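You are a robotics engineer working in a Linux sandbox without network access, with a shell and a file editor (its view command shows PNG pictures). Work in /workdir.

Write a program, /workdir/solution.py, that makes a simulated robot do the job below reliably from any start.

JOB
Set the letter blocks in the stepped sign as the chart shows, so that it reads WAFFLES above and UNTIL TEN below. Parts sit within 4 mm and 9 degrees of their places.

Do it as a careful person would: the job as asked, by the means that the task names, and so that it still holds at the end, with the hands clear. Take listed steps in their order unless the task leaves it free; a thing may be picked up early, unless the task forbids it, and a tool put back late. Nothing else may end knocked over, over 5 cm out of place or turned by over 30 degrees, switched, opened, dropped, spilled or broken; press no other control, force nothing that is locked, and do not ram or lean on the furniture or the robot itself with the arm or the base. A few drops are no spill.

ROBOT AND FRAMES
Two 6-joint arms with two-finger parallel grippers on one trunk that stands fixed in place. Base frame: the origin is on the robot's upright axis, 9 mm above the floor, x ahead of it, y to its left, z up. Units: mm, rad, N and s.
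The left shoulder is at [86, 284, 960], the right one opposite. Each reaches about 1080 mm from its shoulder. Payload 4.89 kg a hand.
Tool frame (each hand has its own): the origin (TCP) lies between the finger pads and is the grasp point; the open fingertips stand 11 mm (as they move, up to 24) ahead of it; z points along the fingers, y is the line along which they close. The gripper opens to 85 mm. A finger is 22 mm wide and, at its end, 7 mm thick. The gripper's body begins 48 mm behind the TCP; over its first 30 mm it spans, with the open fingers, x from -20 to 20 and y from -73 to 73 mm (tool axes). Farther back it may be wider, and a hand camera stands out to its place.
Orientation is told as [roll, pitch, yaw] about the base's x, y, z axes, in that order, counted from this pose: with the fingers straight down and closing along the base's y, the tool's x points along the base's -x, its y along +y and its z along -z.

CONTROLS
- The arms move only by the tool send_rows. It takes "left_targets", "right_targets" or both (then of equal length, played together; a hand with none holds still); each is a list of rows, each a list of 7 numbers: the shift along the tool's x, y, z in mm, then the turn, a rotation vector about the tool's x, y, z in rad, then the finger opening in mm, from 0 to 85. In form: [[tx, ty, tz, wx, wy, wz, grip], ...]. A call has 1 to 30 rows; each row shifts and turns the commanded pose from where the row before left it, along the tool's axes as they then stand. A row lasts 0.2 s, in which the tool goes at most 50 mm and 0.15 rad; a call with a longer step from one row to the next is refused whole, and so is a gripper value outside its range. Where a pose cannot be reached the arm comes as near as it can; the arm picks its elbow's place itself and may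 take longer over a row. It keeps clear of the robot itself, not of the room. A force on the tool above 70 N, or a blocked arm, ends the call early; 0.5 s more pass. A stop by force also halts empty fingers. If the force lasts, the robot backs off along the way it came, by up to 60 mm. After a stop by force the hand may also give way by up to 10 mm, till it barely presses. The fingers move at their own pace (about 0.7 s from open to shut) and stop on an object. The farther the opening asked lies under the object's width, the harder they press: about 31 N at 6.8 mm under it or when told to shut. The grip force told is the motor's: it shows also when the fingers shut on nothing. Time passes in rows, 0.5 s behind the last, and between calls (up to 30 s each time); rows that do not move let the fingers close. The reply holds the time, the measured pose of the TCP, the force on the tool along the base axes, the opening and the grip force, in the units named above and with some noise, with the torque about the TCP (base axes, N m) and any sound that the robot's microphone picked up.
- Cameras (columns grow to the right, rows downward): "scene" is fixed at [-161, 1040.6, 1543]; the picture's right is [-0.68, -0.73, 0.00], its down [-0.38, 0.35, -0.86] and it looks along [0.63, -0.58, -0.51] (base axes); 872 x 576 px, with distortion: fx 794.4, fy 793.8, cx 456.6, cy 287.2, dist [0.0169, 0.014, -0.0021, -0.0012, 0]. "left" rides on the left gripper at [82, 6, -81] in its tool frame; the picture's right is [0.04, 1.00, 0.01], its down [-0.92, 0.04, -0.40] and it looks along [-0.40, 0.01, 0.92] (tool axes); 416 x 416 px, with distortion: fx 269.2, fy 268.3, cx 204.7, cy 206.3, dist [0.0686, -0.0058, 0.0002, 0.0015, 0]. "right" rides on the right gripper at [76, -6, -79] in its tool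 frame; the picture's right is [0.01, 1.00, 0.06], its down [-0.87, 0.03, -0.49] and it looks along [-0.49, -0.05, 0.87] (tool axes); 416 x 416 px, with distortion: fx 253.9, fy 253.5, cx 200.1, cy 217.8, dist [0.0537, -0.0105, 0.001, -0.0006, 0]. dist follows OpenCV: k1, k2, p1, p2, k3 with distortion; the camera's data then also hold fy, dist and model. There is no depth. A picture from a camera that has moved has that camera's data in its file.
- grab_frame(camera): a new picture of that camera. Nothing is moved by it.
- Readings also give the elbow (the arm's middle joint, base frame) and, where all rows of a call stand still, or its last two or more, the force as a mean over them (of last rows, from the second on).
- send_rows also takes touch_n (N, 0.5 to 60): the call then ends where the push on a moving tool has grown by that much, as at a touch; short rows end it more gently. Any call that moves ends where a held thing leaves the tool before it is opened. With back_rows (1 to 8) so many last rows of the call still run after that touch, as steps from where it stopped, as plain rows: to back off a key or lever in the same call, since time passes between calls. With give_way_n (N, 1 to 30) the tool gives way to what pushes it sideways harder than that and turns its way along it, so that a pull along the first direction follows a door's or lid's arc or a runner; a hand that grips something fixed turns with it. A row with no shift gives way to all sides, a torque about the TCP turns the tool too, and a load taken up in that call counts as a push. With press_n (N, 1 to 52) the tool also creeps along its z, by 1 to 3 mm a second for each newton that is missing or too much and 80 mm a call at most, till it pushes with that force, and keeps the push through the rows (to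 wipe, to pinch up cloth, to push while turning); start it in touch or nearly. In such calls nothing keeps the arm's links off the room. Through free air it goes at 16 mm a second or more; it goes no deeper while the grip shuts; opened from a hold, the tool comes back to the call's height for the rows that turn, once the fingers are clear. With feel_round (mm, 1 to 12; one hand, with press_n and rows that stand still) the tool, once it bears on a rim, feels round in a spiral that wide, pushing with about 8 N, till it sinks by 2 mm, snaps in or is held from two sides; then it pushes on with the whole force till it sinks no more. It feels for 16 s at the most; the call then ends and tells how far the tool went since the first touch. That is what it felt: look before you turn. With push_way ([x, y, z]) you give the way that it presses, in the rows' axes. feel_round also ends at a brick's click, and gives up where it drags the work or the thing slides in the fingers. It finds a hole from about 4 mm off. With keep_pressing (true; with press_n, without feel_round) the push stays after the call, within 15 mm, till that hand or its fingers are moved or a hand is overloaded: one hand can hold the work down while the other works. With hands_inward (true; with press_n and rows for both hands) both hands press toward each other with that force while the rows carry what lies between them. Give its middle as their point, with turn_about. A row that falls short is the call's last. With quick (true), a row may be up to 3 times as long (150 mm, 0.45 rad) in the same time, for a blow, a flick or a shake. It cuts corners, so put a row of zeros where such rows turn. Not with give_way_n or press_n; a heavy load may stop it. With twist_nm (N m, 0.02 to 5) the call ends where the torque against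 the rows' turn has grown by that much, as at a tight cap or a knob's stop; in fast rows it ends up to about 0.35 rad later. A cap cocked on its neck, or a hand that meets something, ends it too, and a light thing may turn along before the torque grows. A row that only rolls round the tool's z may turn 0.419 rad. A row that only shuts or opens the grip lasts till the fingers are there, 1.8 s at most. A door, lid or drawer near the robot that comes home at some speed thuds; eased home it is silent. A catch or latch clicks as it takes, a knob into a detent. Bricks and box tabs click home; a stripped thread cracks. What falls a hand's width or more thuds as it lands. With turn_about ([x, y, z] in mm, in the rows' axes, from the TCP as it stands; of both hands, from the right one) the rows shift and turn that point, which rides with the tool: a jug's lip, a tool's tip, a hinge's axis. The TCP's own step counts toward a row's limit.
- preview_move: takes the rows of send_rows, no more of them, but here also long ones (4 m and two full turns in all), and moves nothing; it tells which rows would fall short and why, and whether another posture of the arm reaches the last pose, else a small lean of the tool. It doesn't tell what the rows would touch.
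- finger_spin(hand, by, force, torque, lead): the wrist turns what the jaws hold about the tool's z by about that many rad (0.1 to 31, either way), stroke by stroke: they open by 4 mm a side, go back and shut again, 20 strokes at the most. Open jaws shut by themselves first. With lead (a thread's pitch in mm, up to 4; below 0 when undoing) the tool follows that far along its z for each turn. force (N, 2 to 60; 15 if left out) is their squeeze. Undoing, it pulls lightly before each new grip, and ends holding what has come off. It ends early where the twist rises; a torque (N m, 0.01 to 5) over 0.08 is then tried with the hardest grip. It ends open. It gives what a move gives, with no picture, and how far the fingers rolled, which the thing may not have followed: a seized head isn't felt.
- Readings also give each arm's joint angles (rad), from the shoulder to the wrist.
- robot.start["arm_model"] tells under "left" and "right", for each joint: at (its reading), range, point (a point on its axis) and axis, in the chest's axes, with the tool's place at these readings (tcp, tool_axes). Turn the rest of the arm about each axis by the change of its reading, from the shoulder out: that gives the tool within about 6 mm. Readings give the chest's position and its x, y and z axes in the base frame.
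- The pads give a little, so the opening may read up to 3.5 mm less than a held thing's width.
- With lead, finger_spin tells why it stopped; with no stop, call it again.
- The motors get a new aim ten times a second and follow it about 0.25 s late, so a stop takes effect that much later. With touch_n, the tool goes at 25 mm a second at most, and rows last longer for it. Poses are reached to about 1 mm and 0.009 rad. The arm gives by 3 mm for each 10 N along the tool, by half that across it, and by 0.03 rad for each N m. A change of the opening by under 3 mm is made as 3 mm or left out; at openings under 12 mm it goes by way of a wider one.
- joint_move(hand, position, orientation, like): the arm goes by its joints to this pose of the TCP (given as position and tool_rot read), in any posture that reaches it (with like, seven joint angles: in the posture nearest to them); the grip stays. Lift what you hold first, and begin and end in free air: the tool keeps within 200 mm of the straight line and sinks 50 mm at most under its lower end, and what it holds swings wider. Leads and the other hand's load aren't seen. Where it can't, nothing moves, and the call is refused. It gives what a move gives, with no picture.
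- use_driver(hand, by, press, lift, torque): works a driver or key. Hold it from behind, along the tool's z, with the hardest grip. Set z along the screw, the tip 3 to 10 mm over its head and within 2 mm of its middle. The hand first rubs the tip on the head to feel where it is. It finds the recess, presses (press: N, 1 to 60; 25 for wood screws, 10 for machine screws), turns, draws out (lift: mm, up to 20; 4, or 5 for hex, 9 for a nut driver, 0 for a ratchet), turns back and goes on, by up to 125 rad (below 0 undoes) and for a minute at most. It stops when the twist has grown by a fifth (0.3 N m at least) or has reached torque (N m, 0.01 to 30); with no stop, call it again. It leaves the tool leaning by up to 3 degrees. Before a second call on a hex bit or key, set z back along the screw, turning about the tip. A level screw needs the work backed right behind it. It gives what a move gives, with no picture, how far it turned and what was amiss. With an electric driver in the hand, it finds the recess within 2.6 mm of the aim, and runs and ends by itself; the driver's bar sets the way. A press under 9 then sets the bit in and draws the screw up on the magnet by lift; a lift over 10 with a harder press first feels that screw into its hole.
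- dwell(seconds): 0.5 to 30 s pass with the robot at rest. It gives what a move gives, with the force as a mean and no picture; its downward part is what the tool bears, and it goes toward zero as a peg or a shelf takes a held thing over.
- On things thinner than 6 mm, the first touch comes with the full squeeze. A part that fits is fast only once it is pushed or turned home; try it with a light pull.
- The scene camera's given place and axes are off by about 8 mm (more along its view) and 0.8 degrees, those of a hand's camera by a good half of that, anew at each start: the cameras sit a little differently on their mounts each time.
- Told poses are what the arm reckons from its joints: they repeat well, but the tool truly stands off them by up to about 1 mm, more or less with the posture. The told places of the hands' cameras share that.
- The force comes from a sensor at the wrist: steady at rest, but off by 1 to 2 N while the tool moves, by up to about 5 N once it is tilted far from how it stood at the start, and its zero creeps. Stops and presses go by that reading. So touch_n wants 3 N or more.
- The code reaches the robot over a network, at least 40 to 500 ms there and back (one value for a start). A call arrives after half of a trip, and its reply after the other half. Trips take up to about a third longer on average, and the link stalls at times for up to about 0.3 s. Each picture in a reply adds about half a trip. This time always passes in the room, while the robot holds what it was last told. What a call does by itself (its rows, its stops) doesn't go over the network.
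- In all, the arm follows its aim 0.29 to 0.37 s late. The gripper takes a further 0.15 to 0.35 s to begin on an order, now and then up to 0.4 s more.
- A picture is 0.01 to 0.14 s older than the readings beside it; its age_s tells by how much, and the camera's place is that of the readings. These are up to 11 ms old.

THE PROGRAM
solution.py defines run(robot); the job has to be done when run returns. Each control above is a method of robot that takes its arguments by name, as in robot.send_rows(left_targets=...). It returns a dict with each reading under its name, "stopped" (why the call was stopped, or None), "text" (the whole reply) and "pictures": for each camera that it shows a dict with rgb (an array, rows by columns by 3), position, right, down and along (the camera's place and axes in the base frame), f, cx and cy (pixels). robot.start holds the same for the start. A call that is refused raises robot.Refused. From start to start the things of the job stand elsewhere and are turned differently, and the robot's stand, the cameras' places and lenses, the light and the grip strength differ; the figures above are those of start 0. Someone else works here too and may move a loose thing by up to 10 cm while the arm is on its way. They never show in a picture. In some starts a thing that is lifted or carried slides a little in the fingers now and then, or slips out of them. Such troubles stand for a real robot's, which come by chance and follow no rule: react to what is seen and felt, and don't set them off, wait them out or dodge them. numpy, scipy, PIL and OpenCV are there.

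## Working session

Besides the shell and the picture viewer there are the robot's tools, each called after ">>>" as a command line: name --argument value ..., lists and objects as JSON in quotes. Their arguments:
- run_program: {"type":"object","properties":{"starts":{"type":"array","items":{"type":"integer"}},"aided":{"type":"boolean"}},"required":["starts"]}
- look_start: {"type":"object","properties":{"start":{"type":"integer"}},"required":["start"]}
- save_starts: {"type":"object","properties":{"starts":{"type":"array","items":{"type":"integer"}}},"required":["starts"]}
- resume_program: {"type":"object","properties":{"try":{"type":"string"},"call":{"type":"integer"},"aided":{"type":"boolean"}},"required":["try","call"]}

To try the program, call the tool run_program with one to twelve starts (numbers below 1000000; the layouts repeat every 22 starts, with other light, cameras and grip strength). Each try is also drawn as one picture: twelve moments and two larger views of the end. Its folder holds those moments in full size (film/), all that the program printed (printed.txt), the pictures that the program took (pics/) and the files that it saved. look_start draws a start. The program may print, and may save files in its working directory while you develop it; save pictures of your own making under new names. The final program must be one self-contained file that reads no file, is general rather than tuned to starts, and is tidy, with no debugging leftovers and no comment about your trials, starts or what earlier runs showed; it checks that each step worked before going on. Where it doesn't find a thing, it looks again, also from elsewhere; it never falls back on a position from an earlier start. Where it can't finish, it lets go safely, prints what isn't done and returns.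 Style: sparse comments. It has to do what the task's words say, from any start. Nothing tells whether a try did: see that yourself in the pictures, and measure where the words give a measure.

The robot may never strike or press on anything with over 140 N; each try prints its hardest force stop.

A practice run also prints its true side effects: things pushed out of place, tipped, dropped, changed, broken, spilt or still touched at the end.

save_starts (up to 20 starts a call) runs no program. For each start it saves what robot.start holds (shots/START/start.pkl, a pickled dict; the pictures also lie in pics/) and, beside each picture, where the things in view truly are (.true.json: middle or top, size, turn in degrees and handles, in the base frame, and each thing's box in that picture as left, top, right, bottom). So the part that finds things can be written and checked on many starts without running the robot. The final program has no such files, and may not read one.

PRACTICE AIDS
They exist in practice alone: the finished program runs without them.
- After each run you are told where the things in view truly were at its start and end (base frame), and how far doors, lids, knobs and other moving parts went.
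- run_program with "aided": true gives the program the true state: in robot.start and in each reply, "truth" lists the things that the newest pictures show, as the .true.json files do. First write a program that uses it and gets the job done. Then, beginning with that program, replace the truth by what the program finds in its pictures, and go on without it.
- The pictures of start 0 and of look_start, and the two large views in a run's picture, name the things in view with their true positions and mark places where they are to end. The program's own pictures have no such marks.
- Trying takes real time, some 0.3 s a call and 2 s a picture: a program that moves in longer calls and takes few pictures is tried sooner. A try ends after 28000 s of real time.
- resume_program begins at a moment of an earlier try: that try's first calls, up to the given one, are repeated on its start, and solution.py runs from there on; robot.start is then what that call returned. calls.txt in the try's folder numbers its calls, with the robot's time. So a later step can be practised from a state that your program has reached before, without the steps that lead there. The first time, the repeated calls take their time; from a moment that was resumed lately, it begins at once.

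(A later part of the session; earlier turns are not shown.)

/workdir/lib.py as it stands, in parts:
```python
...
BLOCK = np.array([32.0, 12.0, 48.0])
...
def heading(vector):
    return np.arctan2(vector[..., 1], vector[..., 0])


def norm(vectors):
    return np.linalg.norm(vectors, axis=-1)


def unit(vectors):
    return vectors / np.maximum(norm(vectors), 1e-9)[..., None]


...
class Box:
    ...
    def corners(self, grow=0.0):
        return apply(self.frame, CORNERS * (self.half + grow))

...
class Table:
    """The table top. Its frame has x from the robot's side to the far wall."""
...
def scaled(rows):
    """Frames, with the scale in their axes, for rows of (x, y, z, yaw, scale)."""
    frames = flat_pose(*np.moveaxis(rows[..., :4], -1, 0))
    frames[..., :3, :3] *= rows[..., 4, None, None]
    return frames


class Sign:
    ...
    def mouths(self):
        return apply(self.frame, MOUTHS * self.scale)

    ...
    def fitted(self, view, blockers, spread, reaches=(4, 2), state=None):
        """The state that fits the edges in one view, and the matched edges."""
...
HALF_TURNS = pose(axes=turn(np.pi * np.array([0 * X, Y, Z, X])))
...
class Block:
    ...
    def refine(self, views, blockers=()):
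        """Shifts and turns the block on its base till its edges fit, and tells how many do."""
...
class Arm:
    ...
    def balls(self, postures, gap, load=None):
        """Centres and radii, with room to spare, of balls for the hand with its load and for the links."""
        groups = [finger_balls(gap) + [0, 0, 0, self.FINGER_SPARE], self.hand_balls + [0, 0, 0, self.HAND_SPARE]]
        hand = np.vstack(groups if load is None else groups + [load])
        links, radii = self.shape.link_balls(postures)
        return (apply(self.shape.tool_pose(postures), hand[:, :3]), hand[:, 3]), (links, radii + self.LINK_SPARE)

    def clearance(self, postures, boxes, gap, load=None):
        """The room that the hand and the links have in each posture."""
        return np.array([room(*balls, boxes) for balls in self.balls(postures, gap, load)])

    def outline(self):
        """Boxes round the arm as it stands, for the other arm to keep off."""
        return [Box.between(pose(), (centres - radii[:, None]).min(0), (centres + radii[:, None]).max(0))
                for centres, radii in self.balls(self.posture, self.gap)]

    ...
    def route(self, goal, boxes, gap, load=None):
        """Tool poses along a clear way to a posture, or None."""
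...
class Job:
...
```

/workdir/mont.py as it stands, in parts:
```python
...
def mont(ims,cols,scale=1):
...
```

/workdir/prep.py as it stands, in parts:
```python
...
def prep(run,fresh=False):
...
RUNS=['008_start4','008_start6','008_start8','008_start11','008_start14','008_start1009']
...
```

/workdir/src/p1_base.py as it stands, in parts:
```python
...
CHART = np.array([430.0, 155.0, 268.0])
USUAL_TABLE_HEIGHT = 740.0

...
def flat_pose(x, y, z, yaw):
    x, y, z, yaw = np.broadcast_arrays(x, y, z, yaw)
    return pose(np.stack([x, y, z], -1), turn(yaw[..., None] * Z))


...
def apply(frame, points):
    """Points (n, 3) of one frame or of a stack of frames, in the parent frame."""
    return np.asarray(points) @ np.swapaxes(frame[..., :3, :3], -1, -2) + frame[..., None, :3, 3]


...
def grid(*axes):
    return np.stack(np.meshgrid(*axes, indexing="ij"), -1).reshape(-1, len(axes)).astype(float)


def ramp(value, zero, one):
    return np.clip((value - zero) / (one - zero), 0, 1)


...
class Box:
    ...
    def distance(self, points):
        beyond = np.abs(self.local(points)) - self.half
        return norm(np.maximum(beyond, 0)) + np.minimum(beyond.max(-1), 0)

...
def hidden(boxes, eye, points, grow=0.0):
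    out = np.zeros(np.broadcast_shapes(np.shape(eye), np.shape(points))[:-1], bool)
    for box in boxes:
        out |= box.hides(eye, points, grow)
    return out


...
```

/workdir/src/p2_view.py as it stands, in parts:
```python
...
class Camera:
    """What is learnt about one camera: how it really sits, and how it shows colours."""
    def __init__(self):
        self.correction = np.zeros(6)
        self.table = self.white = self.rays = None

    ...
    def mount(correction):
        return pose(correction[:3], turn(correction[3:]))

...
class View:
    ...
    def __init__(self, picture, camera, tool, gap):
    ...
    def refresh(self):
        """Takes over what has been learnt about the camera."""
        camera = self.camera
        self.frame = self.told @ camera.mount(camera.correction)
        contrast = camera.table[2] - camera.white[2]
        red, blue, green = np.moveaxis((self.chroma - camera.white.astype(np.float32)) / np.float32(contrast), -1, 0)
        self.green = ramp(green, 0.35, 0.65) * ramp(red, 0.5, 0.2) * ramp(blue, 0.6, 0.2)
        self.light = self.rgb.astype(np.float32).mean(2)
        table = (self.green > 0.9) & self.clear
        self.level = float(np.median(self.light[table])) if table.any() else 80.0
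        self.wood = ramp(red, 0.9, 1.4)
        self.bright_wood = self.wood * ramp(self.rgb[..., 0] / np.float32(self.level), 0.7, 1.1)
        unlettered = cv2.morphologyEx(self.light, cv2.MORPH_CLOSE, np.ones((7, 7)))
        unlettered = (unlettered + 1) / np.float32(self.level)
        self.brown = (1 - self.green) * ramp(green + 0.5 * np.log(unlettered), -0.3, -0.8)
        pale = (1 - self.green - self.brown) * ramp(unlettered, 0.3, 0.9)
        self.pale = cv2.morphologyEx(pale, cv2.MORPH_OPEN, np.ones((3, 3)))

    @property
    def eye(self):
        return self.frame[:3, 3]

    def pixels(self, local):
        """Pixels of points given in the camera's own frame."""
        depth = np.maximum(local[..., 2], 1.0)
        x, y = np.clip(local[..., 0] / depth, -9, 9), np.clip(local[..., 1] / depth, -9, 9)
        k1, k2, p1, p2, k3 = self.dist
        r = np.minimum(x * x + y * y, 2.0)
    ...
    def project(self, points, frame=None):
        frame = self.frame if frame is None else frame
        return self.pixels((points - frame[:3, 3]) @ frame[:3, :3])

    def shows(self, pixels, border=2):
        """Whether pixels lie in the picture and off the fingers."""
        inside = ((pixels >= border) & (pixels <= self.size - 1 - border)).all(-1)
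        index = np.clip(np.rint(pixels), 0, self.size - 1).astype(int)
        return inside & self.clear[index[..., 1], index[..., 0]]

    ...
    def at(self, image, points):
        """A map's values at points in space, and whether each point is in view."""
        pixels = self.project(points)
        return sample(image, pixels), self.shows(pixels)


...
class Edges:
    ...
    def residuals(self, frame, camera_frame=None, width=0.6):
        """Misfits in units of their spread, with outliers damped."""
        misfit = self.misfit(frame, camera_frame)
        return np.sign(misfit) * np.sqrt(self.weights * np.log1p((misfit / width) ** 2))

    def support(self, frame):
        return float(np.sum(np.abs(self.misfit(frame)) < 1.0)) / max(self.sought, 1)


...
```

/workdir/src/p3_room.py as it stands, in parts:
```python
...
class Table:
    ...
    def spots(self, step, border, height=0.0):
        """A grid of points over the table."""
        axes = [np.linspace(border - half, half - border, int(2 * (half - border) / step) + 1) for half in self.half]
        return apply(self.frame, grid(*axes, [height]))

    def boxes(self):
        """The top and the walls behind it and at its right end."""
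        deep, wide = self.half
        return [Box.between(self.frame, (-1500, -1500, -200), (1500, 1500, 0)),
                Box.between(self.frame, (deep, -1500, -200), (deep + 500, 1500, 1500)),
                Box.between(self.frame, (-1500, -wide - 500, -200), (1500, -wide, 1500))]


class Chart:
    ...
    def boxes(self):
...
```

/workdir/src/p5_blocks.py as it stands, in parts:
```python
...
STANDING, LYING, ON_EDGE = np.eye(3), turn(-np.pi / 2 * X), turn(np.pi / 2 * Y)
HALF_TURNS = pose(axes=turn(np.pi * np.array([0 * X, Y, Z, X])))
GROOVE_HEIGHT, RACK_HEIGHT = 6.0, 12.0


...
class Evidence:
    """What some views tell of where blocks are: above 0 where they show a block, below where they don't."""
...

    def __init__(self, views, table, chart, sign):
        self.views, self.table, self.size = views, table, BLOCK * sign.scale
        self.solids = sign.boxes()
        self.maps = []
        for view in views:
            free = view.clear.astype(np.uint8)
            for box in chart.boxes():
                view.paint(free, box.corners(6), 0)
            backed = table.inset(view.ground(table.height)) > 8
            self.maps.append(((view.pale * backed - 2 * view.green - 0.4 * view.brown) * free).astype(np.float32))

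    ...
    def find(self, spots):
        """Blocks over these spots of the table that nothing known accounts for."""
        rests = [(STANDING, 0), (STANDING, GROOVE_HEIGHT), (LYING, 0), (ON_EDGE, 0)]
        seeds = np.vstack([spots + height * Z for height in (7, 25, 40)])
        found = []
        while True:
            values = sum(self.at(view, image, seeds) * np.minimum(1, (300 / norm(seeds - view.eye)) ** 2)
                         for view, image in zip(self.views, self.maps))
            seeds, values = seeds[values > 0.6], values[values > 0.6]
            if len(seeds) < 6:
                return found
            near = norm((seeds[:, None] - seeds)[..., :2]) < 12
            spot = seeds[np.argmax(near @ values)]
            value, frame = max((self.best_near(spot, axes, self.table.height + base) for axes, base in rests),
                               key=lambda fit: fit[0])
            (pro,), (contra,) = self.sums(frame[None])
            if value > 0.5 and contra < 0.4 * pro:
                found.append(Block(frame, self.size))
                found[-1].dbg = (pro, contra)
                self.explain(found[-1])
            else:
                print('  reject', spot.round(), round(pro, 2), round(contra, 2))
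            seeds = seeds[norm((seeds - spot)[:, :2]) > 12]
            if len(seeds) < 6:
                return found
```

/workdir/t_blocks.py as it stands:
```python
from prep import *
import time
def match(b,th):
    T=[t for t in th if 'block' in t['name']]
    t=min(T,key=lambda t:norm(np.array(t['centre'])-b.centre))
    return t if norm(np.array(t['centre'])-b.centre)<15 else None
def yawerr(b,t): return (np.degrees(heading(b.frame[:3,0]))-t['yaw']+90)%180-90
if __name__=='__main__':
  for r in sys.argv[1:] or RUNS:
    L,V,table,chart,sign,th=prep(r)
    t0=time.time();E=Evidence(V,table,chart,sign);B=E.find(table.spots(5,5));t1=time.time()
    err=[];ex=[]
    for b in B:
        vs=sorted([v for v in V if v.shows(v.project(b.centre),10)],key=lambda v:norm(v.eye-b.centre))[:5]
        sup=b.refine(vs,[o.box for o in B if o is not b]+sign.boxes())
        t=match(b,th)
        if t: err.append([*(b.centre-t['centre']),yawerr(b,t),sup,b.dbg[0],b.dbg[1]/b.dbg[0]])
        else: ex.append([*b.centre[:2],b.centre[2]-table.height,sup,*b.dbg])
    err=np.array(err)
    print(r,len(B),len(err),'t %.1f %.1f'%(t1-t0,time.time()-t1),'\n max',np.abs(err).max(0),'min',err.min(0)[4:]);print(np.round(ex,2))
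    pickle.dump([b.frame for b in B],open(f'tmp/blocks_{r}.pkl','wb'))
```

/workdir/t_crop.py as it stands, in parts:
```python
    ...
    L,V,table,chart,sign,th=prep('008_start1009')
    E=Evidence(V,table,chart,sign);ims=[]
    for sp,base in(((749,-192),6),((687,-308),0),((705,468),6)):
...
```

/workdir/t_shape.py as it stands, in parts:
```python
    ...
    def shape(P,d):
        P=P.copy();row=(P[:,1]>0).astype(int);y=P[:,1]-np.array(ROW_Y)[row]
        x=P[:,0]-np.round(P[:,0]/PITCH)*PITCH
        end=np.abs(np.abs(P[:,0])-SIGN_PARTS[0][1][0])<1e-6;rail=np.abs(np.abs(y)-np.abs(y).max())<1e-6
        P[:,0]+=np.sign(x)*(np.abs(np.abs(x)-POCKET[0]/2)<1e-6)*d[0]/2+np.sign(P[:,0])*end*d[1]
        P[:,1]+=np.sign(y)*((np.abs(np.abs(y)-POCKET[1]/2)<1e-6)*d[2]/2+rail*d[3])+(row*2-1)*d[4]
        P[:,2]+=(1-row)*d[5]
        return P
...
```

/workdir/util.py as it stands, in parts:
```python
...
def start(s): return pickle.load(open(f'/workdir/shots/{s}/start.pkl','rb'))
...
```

View /workdir/tmp/m.png

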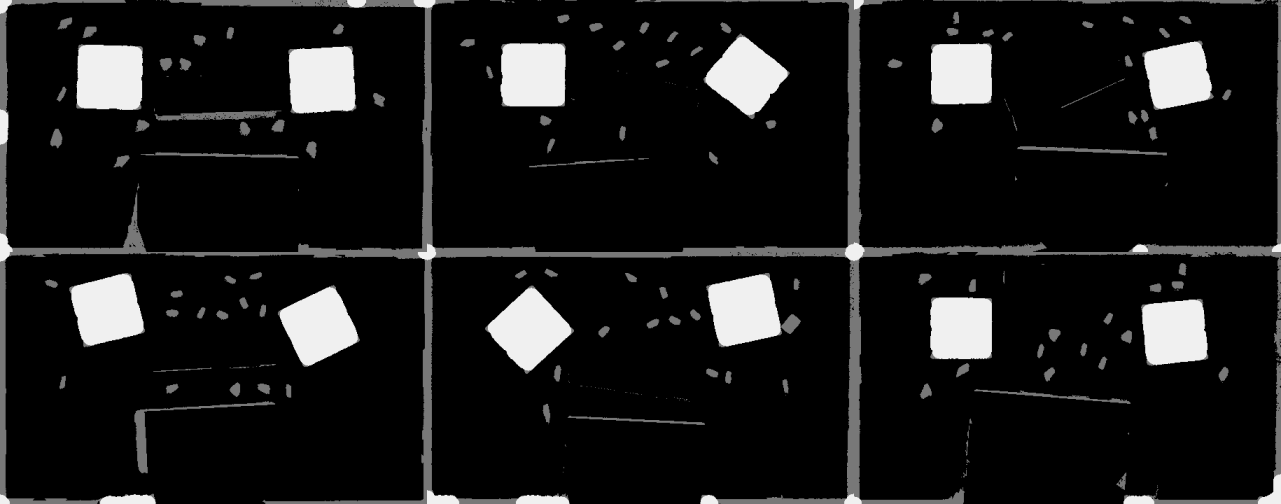

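```bash
cd /workdir && python3 - <<'EOF'
p='src/p2_view.py';s=open(p).read()
a=s.index("        unlettered = cv2.morph");b=s.index("    @property\n    def eye")
s=s[:a]+"""        blue_light = self.rgb[..., 2] / np.float32(self.level * np.exp(camera.white[1]))
        unlettered = cv2.morphologyEx(blue_light, cv2.MORPH_CLOSE, np.ones((7, 7))) + 0.01
        self.brown = (1 - self.green) * ramp(green + 0.5 * np.log(unlettered), -0.3, -0.7)
        pale = (1 - self.green - self.brown) * ramp(unlettered, 0.2, 0.8)
        self.pale = cv2.morphologyEx(pale, cv2.MORPH_OPEN, np.ones((3, 3)))

"""+s[b:]
open(p,'w').write(s)
p='src/p3_room.py';s=open(p).read()
s+='''def find_racks(views, table, blockers):
    """Boxes for the wide, low things on the table."""
    xs, ys = (np.arange(10 - half, half - 10, 3.0) for half in table.half)
    cells = apply(table.frame, grid(xs, ys, [RACK_HEIGHT / 2])).reshape(len(xs), len(ys), 3)
    votes = np.zeros(cells.shape[:2])
    for view in views:
        green, seen = view.at(view.green, cells)
        seen[seen] = ~hidden(blockers, view.eye, cells[seen], 3)
        votes += seen * np.where(green > 0.5, -3, 1)
    disc = cv2.getStructuringElement(cv2.MORPH_ELLIPSE, (17, 17))
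    labels, count = ndimage.label(ndimage.binary_opening(votes > 0, disc))
    racks = []
    for label in range(1, count + 1):
        centre, size, degrees = cv2.minAreaRect(cells[labels == label][:, :2].astype(np.float32))
        if min(size) > 100:
            frame = flat_pose(*centre, table.height + RACK_HEIGHT / 2, np.radians(degrees))
            racks.append(Box(frame, np.array([*size, RACK_HEIGHT]) / 2))
    return racks


'''
open(p,'w').write(s)
p='src/p1_base.py';s=open(p).read()
s=s.replace("USUAL_TABLE","GROOVE_HEIGHT, RACK_HEIGHT = 6.0, 14.0\nUSUAL_TABLE",1)
open(p,'w').write(s)
p='src/p5_blocks.py';s=open(p).read()
s=s.replace("GROOVE_HEIGHT, RACK_HEIGHT = 6.0, 12.0\n","")
s=s.replace("def __init__(self, views, table, chart, sign):","def __init__(self, views, table, chart, sign, racks):")
s=s.replace("self.solids = sign.boxes()","self.solids, self.racks = sign.boxes(), racks")
s=s.replace("""        rests = [(STANDING, 0), (STANDING, GROOVE_HEIGHT), (LYING, 0), (ON_EDGE, 0)]
""","""        spots = spots[self.solids[0].distance(spots) > 2]
""")
s=s.replace("""            value, frame = max((self.best_near""","""            on_rack = any(rack.distance(spot * [1, 1, 0] + rack.frame[2, 3] * Z) < 0 for rack in self.racks)
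            rests = [(STANDING, GROOVE_HEIGHT), (LYING, RACK_HEIGHT)] if on_rack else [(STANDING, 0), (LYING, 0), (ON_EDGE, 0)]
            value, frame = max((self.best_near""")
s=s.replace("print('  reject', spot.round(), round(pro, 2), round(contra, 2))","self.rej.append((round(pro, 2), round(contra, 2)))").replace("        found = []\n","        found = [];self.rej=[]\n")
open(p,'w').write(s)
for p in('t_blocks.py','t_crop.py'):
    s=open(p).read()
    s=s.replace("Evidence(V,table,chart,sign)","Evidence(V,table,chart,sign,find_racks(V,table,chart.boxes()+sign.boxes()))").replace("print(np.round(ex,2))","print(np.round(ex,2)[:6],len(E.rej),np.array(sorted(E.rej)[-3:]).tolist())")
    open(p,'w').write(s)
EOF
python3 build.py dev_survey.py; python3 t_blocks.py 2>&1 | tail -60
```

```text
008_start4 18 18 t 6.6 0.8 
 max [1.552 1.26  0.2   2.682 0.882 2.744 0.242] min [0.695 0.653 0.035]
[] 0 []
008_start6 16 13 t 6.3 0.8 
 max [2.926 3.497 0.135 3.716 0.967 3.024 0.381] min [0.551 0.657 0.025]
[[ 804.33 -270.95   29.52    0.7     1.66    0.17]
 [ 807.71  487.04   29.52    0.47    1.32    0.16]
 [ 736.81 -207.78   29.52    0.74    1.45    0.14]] 6 [[1.31, 0.57], [1.31, 0.58], [1.32, 0.57]]
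008_start8 18 15 t 6.7 0.7 
 max [2.102 1.585 0.25  2.504 0.929 2.142 0.261] min [0.731 0.784 0.064]
[[761.9  113.23  28.29   0.88   2.26   0.16]
 [848.13  97.33  28.29   0.72   2.12   0.16]
 [411.15 674.86  28.29   0.84   1.41   0.18]] 2 [[0.04, 0.0], [0.12, 0.0]]
008_start11 18 15 t 9.0 0.8 
 max [1.992 1.611 2.983 4.501 0.917 4.029 0.296] min [0.678 1.405 0.13 ]
[[ 824.77 -178.47   29.34    0.71    1.89    0.21]
 [ 739.19 -153.33   29.34    0.81    1.29    0.11]
 [ 621.88  483.63   29.34    0.77    1.31    0.31]] 12 [[0.97, 0.49], [0.99, 0.51], [1.0, 0.56]]
008_start14 17 17 t 7.4 0.6 
 max [0.654 0.935 0.271 1.872 0.955 3.425 0.225] min [0.781 0.587 0.016]
[] 6 [[0.58, 0.09], [0.58, 0.09], [0.59, 0.1]]
008_start1009 18 15 t 6.2 0.7 
 max [1.071 0.896 0.098 1.695 0.971 5.211 0.209] min [0.769 0.886 0.013]
[[ 822.49 -248.79   28.7     0.92    2.1     0.2 ]
 [ 752.18 -194.71   28.7     0.78    1.4     0.11]
 [ 708.71  465.23   28.7     0.88    1.4     0.39]] 0 []
```

```bash
cd /workdir && cat > t_ba.py <<'EOF'
from t_blocks import *
for r in sys.argv[1:] or RUNS:
    L,V,table,chart,sign,th=prep(r)
    sg=[t for t in th if 'sign' in t['name']][0]
    ztrue=np.mean([t['centre'][2]-24*sign.scale for t in th if 'block' in t['name'] and abs(t['foot_top_z'][0]-sg['foot_top_z'][0])<2 and t['size'][2]>40]+[sg['centre'][2]-31*sign.scale,sg['foot_top_z'][0]]*8)
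    B=[Block(f,BLOCK*sign.scale) for f in pickle.load(open(f'tmp/blocks_{r}.pkl','rb'))]
    for cam in('left','right'):
      vs=[v for v in V if v.name==cam and v.tag!='pan']
      if not vs: continue
      fits=[sign.fitted(v,[b.box for b in B],(5,5,8,.02),(4,3,2)) for v in vs]
      M=[e for s,e in fits if e.sought>80 and e.support(scaled(s))>.55]
      print(r[9:],cam,len(M),'dist',np.round([norm(e.view.eye-sign.mouths().mean(0)) for e in M]),'tilt',np.round([np.degrees(np.arccos(-e.view.tool[2,2])) for e in M]))
      f0=vs[0].focal.copy();c0=vs[0].centre.copy()
      for free in((0,0,0),(.01,0,0),(.01,2,2)):
        spread=np.array([4,4,6,.008,.008,.008])
        def res(x):
            out=[]
            for e in M:
                e.view.focal=f0*(1+x[11]*free[0]);e.view.centre=c0+x[12:14]*free[1:]
                out.append(.4*e.residuals(scaled(x[:5]),e.view.told@Camera.mount(x[5:11]*spread)))
            return np.concatenate(out+[x[5:]])
        o=least_squares(res,np.r_[sign.state,vs[0].camera.correction/spread,0,0,0],x_scale='jac');x=o.x
        print('    cost %.1f'%o.cost,'dxy',(x[:2]-sg['centre'][:2]).round(1),'dz %.1f'%(x[2]-ztrue),'s %.4f'%x[4],(x[5:8]*spread[:3]).round(1),x[11:]*free)
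EOF
python3 t_ba.py
```

```text
4 left 7 dist [539. 301. 199. 241. 301. 398. 438.] tilt [ 0. 24. 21. 14. 11. 25. 13.]
    cost 38.6 dxy [0.4 0.4] dz -0.6 s 0.9948 [-0.3 -4.9 -3.6] [0. 0. 0.]
    cost 36.9 dxy [0.3 0.4] dz -0.4 s 0.9944 [-0.3 -4.7 -2.3] [-0.005  0.     0.   ]
    cost 35.9 dxy [0.4 0.4] dz -0.4 s 0.9939 [-0.2 -4.9 -2.1] [-0.005 -0.227 -0.944]
4 right 2 dist [238. 381.] tilt [49. 31.]
    cost 7.3 dxy [ 0.5 -0.6] dz 1.1 s 0.9930 [ 2.3 -2.6 -0.5] [0. 0. 0.]
    cost 7.3 dxy [ 0.5 -0.6] dz 1.1 s 0.9924 [ 2.3 -2.6 -0.5] [0.001 0.    0.   ]
    cost 7.3 dxy [ 0.5 -0.6] dz 1.1 s 0.9927 [ 2.2 -2.7 -0.5] [ 0.001 -0.083 -0.106]
6 left 0 dist [] tilt []
    cost 0.0 dxy [ 0.2 -0.2] dz 0.2 s 0.9799 [0. 0. 0.] [0. 0. 0.]
    cost 0.0 dxy [ 0.2 -0.2] dz 0.2 s 0.9799 [0. 0. 0.] [0. 0. 0.]
    cost 0.0 dxy [ 0.2 -0.2] dz 0.2 s 0.9799 [0. 0. 0.] [0. 0. 0.]
6 right 6 dist [586. 289. 244. 188. 189. 349.] tilt [ 0. 19. 13. 10. 15.  8.]
    cost 17.6 dxy [ 0.2 -0.2] dz 0.1 s 0.9819 [ 2.1 -1.5  2.1] [0. 0. 0.]
    cost 17.6 dxy [ 0.2 -0.2] dz 0.1 s 0.9818 [ 2.1 -1.5  2.2] [-0.  0.  0.]
    cost 17.3 dxy [ 0.2 -0.2] dz 0.0 s 0.9819 [ 2.  -1.6  2.3] [-0.    -0.42  -0.089]
8 left 7 dist [509. 302. 181. 189. 239. 407. 334.] tilt [ 0. 23. 10. 18. 49. 17. 34.]
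    cost 31.1 dxy [1.1 0.3] dz 0.2 s 0.9300 [ 3.9 -1.1  1.7] [0. 0. 0.]
    cost 31.1 dxy [1.1 0.3] dz 0.2 s 0.9299 [ 3.9 -1.1  1.8] [-0.  0.  0.]
    cost 28.2 dxy [1.  0.4] dz 0.3 s 0.9298 [ 3.6 -1.   1.2] [ 0.003 -0.949  0.08 ]
8 right 5 dist [606. 192. 239. 379. 300.] tilt [ 0. 28. 26. 23. 22.]
    cost 38.7 dxy [ 0.4 -0.1] dz -0.1 s 0.9291 [ 1.1 -4.8 -1.8] [0. 0. 0.]
    cost 38.0 dxy [ 0.3 -0.2] dz 0.0 s 0.9290 [ 0.9 -4.7 -2.8] [0.004 0.    0.   ]
    cost 37.3 dxy [ 0.3 -0.2] dz 0.1 s 0.9306 [ 0.9 -4.7 -2.9] [ 0.002 -0.78  -0.271]
11 left 8 dist [511. 292. 188. 240. 299. 503. 406. 346.] tilt [ 0. 25. 17. 26.  8.  8. 18. 26.]
    cost 35.4 dxy [-0.  -0.1] dz 0.1 s 0.9745 [-1.2 -4.2 -1.1] [0. 0. 0.]
    cost 35.4 dxy [-0.  -0.1] dz 0.1 s 0.9746 [-1.2 -4.2 -1.2] [0. 0. 0.]
    cost 35.4 dxy [-0.  -0.1] dz 0.1 s 0.9746 [-1.2 -4.2 -1.2] [ 0.    -0.004 -0.054]
11 right 4 dist [242. 300. 301. 380.] tilt [22. 13. 22. 11.]
    cost 19.0 dxy [-1.5 -0.8] dz 0.7 s 0.9715 [ 8.4 -1.9 -2.1] [0. 0. 0.]
    cost 18.9 dxy [-1.5 -0.8] dz 0.7 s 0.9693 [ 8.4 -1.9 -2. ] [0.002 0.    0.   ]
    cost 18.2 dxy [-1.4 -0.8] dz 0.4 s 0.9738 [ 8.5 -2.1 -1.8] [-0.002  0.099 -1.269]
14 left 6 dist [301. 245. 190. 240. 479. 425.] tilt [19. 11. 11. 23.  8. 27.]
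    cost 50.0 dxy [0.2 0.6] dz 1.0 s 0.9914 [-1.9  6.  -0.7] [0. 0. 0.]
    cost 49.9 dxy [0.2 0.6] dz 1.1 s 0.9910 [-1.9  6.  -0.4] [-0.001  0.     0.   ]
    cost 49.4 dxy [0.2 0.6] dz 1.0 s 0.9914 [-1.9  5.8 -0.2] [-0.002 -0.251 -0.839]
14 right 5 dist [244. 299. 380. 239. 363.] tilt [30. 32. 23. 19. 26.]
    cost 41.0 dxy [0.5 0.3] dz 0.4 s 0.9923 [ 4.8 -6.1 -4.5] [0. 0. 0.]
    cost 41.0 dxy [0.5 0.3] dz 0.4 s 0.9923 [ 4.9 -6.1 -4.4] [-0.001  0.     0.   ]
    cost 40.4 dxy [0.5 0.4] dz 0.4 s 0.9918 [ 4.8 -6.2 -3.9] [-0.001 -0.511 -0.815]
1009 left 5 dist [433. 296. 195. 189. 240.] tilt [ 0. 22. 23.  8. 28.]
    cost 15.3 dxy [-0.2  0.1] dz -0.1 s 0.9446 [-2.4  0.2 -7.1] [0. 0. 0.]
    cost 15.3 dxy [-0.2  0.1] dz -0.1 s 0.9446 [-2.4  0.2 -7. ] [-0.  0.  0.]
    cost 14.9 dxy [-0.2  0.1] dz -0.1 s 0.9447 [-2.5  0.1 -6.8] [-0.001 -0.149 -0.639]
1009 right 5 dist [439. 192. 240. 300. 380.] tilt [ 0. 11. 22.  7. 10.]
    cost 35.5 dxy [-0.3 -0.3] dz -0.1 s 0.9459 [ 3.3 -0.9 -1.8] [0. 0. 0.]
    cost 35.5 dxy [-0.3 -0.3] dz -0.1 s 0.9459 [ 3.3 -0.9 -2. ] [0.001 0.    0.   ]
    cost 34.2 dxy [-0.4 -0.4] dz 0.1 s 0.9458 [ 3.1 -0.9 -2.4] [ 0.002 -0.764  0.641]
```

```bash
cd /workdir && cat > stub.py <<'EOF'
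from prep import *
class Stub:
    class Refused(Exception): pass
    def __init__(s,n): s.start=start(n)
    def grab_frame(s,camera): return {'pictures':{camera:s.start['pictures'][camera]}}
EOF
cat > t_route.py <<'EOF'
from stub import *
for n,k in((6,6),(4,13)):
    L,V,table,chart,sign,th=prep(f'008_start{n}')
    job=Job(Stub(n));job.table=Table(V[:6],740.);job.chart=chart;job.sign=sign
    print(''.join(l['cam'][0] for l in L))
    for l in L[:k]:
        a=job.arms[l['cam']=='right'];a.tool=l['tool']
    a=job.arms[1];goal=np.array([job.table.yaw,-.25,1.85,0,0,0])
    print(a.posture,goal,job.arms[0].posture,'wall dist',job.table.boxes()[2].distance(a.shape.shoulder))
    for i,b in enumerate(job.boxes()+job.arms[0].outline()): print(i,a.clearance(np.array([a.posture,goal]),[b],85).ravel())
    print(a.route(goal,job.boxes(),85) is None)
EOF
python3 t_route.py
```

```text
lrllrrrrrrrllllrrlllllll
[ 0.252  0.118  1.669 -0.328  0.13   0.379] [-0.017 -0.25   1.85   0.     0.     0.   ] [ 0.018  0.207  1.552 -0.285  0.201  0.609] wall dist 71.17322136677188
0 [40. 40. 40. 40.]
1 [40. 40. 40. 40.]
2 [40.    40.     4.434 -8.827]
3 [40. 40. 40. 40.]
4 [40. 40. 40. 40.]
5 [40. 40. 40. 40.]
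6 [40. 40. 40. 40.]
7 [40. 40. 40. 40.]
8 [40. 40. 40. 40.]
True
lrllrrllllrrrlllllllllllll
[ 0.462  1.114  0.443 -0.5   -0.087  2.809] [ 0.593 -0.25   1.85   0.     0.     0.   ] [ 0.305  0.553  1.272  0.159 -0.095  1.736] wall dist 206.5354391769033
0 [40. 40. 40. 40.]
1 [40. 40. 40. 40.]
2 [40.    40.    30.019 40.   ]
3 [40. 40. 40. 40.]
4 [40. 40. 40. 40.]
5 [40. 40. 40. 40.]
6 [40. 40. 40. 40.]
7 [40. 40. 40. 40.]
8 [40. 40. 40. 40.]
False
```

View /workdir/runs/008_start6/film.png

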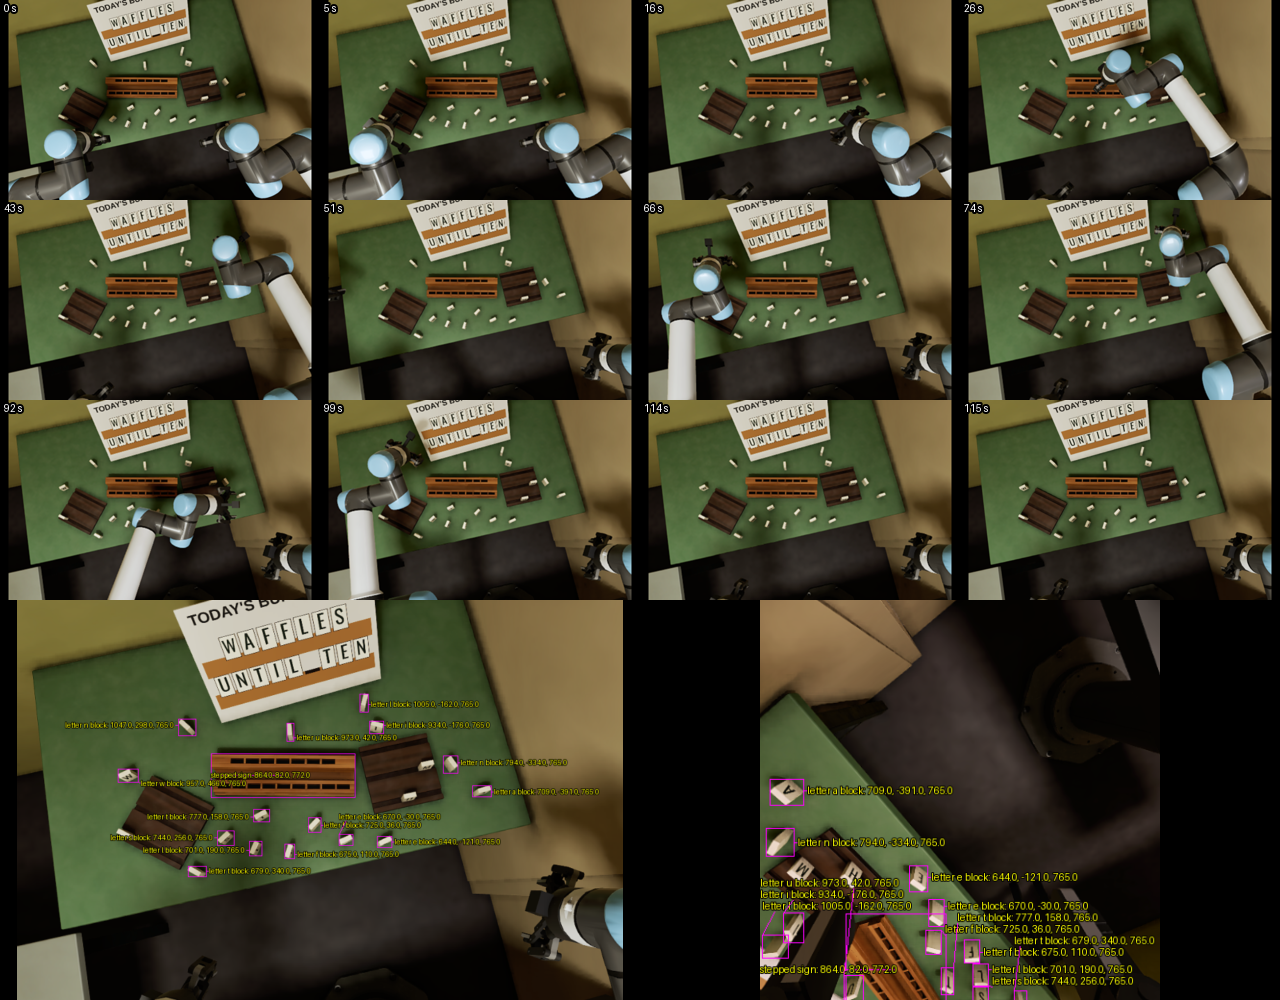

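```bash
cd /workdir && grep -n "" runs/008_start1009/calls.txt | sed -n '1,4p' | cut -c1-300; cat > t_self.py <<'EOF'
from stub import *
job=Job(Stub(1009));st=job.arms[0].robot.start
for a in job.arms: print(a.posture,st[a.name+'_joint angles'])
for JL,JR in(([-0.066, -0.251, 0, 1.852, 1.599, 1.569, -0.262],[0.78, 0.737, 0, 1.279, 2.229, 2.086, -2.606]),([0.792, 1.084, 0, 0.534, 2.091, 1.974, -2.121],[0.075, -0.251, 0, 1.854, 1.602, 1.569, -0.998])):
  for sr in(1,-1):
    B=[]
    for a,j,s in zip(job.arms,(JL,JR),(-1,1)):
        q=np.array([s*j[0],j[1],j[3],j[1]+j[3]-j[4],sr*s*(j[5]-np.pi/2),-s*j[6]])
        (c,r),(c2,r2)=a.balls(q,85);B.append((np.vstack([c,c2]),np.r_[r,r2]));nh=len(r)
    D=norm(B[0][0][:,None]-B[1][0])-B[0][1][:,None]-B[1][1];i,j=np.unravel_index(D.argmin(),D.shape)
    print(sr,D.min(),i-nh,j-nh,B[0][0][i],B[1][0][j])
EOF
python3 t_self.py
```

```text
1:1 0.1 s grab_frame
2:2 0.3 s grab_frame
3:3 2.4 s send_rows
4:4 2.5 s grab_frame
[ 0.088  0.072  1.818  0.    -0.    -0.086] [-0.089, 0.072, 0.0, 1.819, 1.888, 1.571, -0.087]
[ 0.302  0.185  1.709  0.    -0.    -0.302] [0.302, 0.187, 0.0, 1.709, 1.894, 1.571, 0.302]
1 -2.626264515052739 -42 17 [ 452.561  265.494 1109.568] [ 479.109  217.813 1084.698]
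-1 -6.644798969579114 -24 15 [ 443.833  245.654 1157.788] [ 480.35   198.248 1144.235]
1 -17.670114055610576 13 -19 [ 512.854 -229.555 1147.343] [ 485.129 -271.313 1151.894]
-1 -18.258868232150554 13 -19 [ 512.854 -229.555 1147.343] [ 485.073 -270.57  1151.832]
```

```bash
cd /workdir && cat > t_font.py <<'EOF'
from t_blocks import *
acc={};k=4
G=grid(np.arange(23.875,-24,-1/k),np.arange(-15.875,16,1/k));P=np.column_stack([G[:,1],G[:,0]*0-6,G[:,0]])
spare={}
for r in RUNS:
    L,V,table,chart,sign,th=prep(r)
    B=[Block(f,BLOCK*sign.scale) for f in pickle.load(open(f'tmp/blocks_{r}.pkl','rb'))]
    for b in B:
        t=match(b,th)
        if not t or t['size'][2]<40: continue
        if np.cos(heading(b.frame[:3,0])-np.radians(t['yaw']))<0: b.frame=b.frame@HALF_TURNS[2]
        f0=b.frame;oth=[o.box for o in B if o is not b]+sign.boxes()+chart.boxes()
        for v in V:
            d=norm(v.eye-b.centre);c=-unit(v.eye-b.centre)@f0[:3,1]
            if c<.35 or d>450 or not v.shows(v.project(Box(f0,b.size/2).corners())).all() or hidden(oth,v.eye,Box(f0,b.size/2).corners(-3)).any(): continue
            b.frame=f0
            if b.refine([v],oth)<.8: continue
            im=v.at(v.light,apply(b.frame,P*sign.scale))[0].reshape(48*k,32*k)
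            im=im/cv2.morphologyEx(im,cv2.MORPH_CLOSE,np.ones((1,81)))
            acc.setdefault(t['name'][7],[]).append((c/d**2,im))
ims=[]
for l,a in sorted(acc.items()):
    a.sort(key=lambda x:-x[0]);a=a[:4]
    im=np.average([x[1] for x in a],0,[x[0] for x in a]);im=cv2.cvtColor(cv2.resize((im*255).clip(0,255).astype(np.uint8),None,fx=2,fy=2),8)
    for x in range(-15,16,5):
        for y in range(-20,21,5): cv2.circle(im,(128+x*8,192+y*8),2 if x*y==0 else 1,(0,0,255),-1)
    ims.append(label(im,l+str(len(a)),(255,0,0)))
cv2.imwrite('tmp/m.png',mont(ims,6))
EOF
python3 t_font.py
```

```text
(no output)
```

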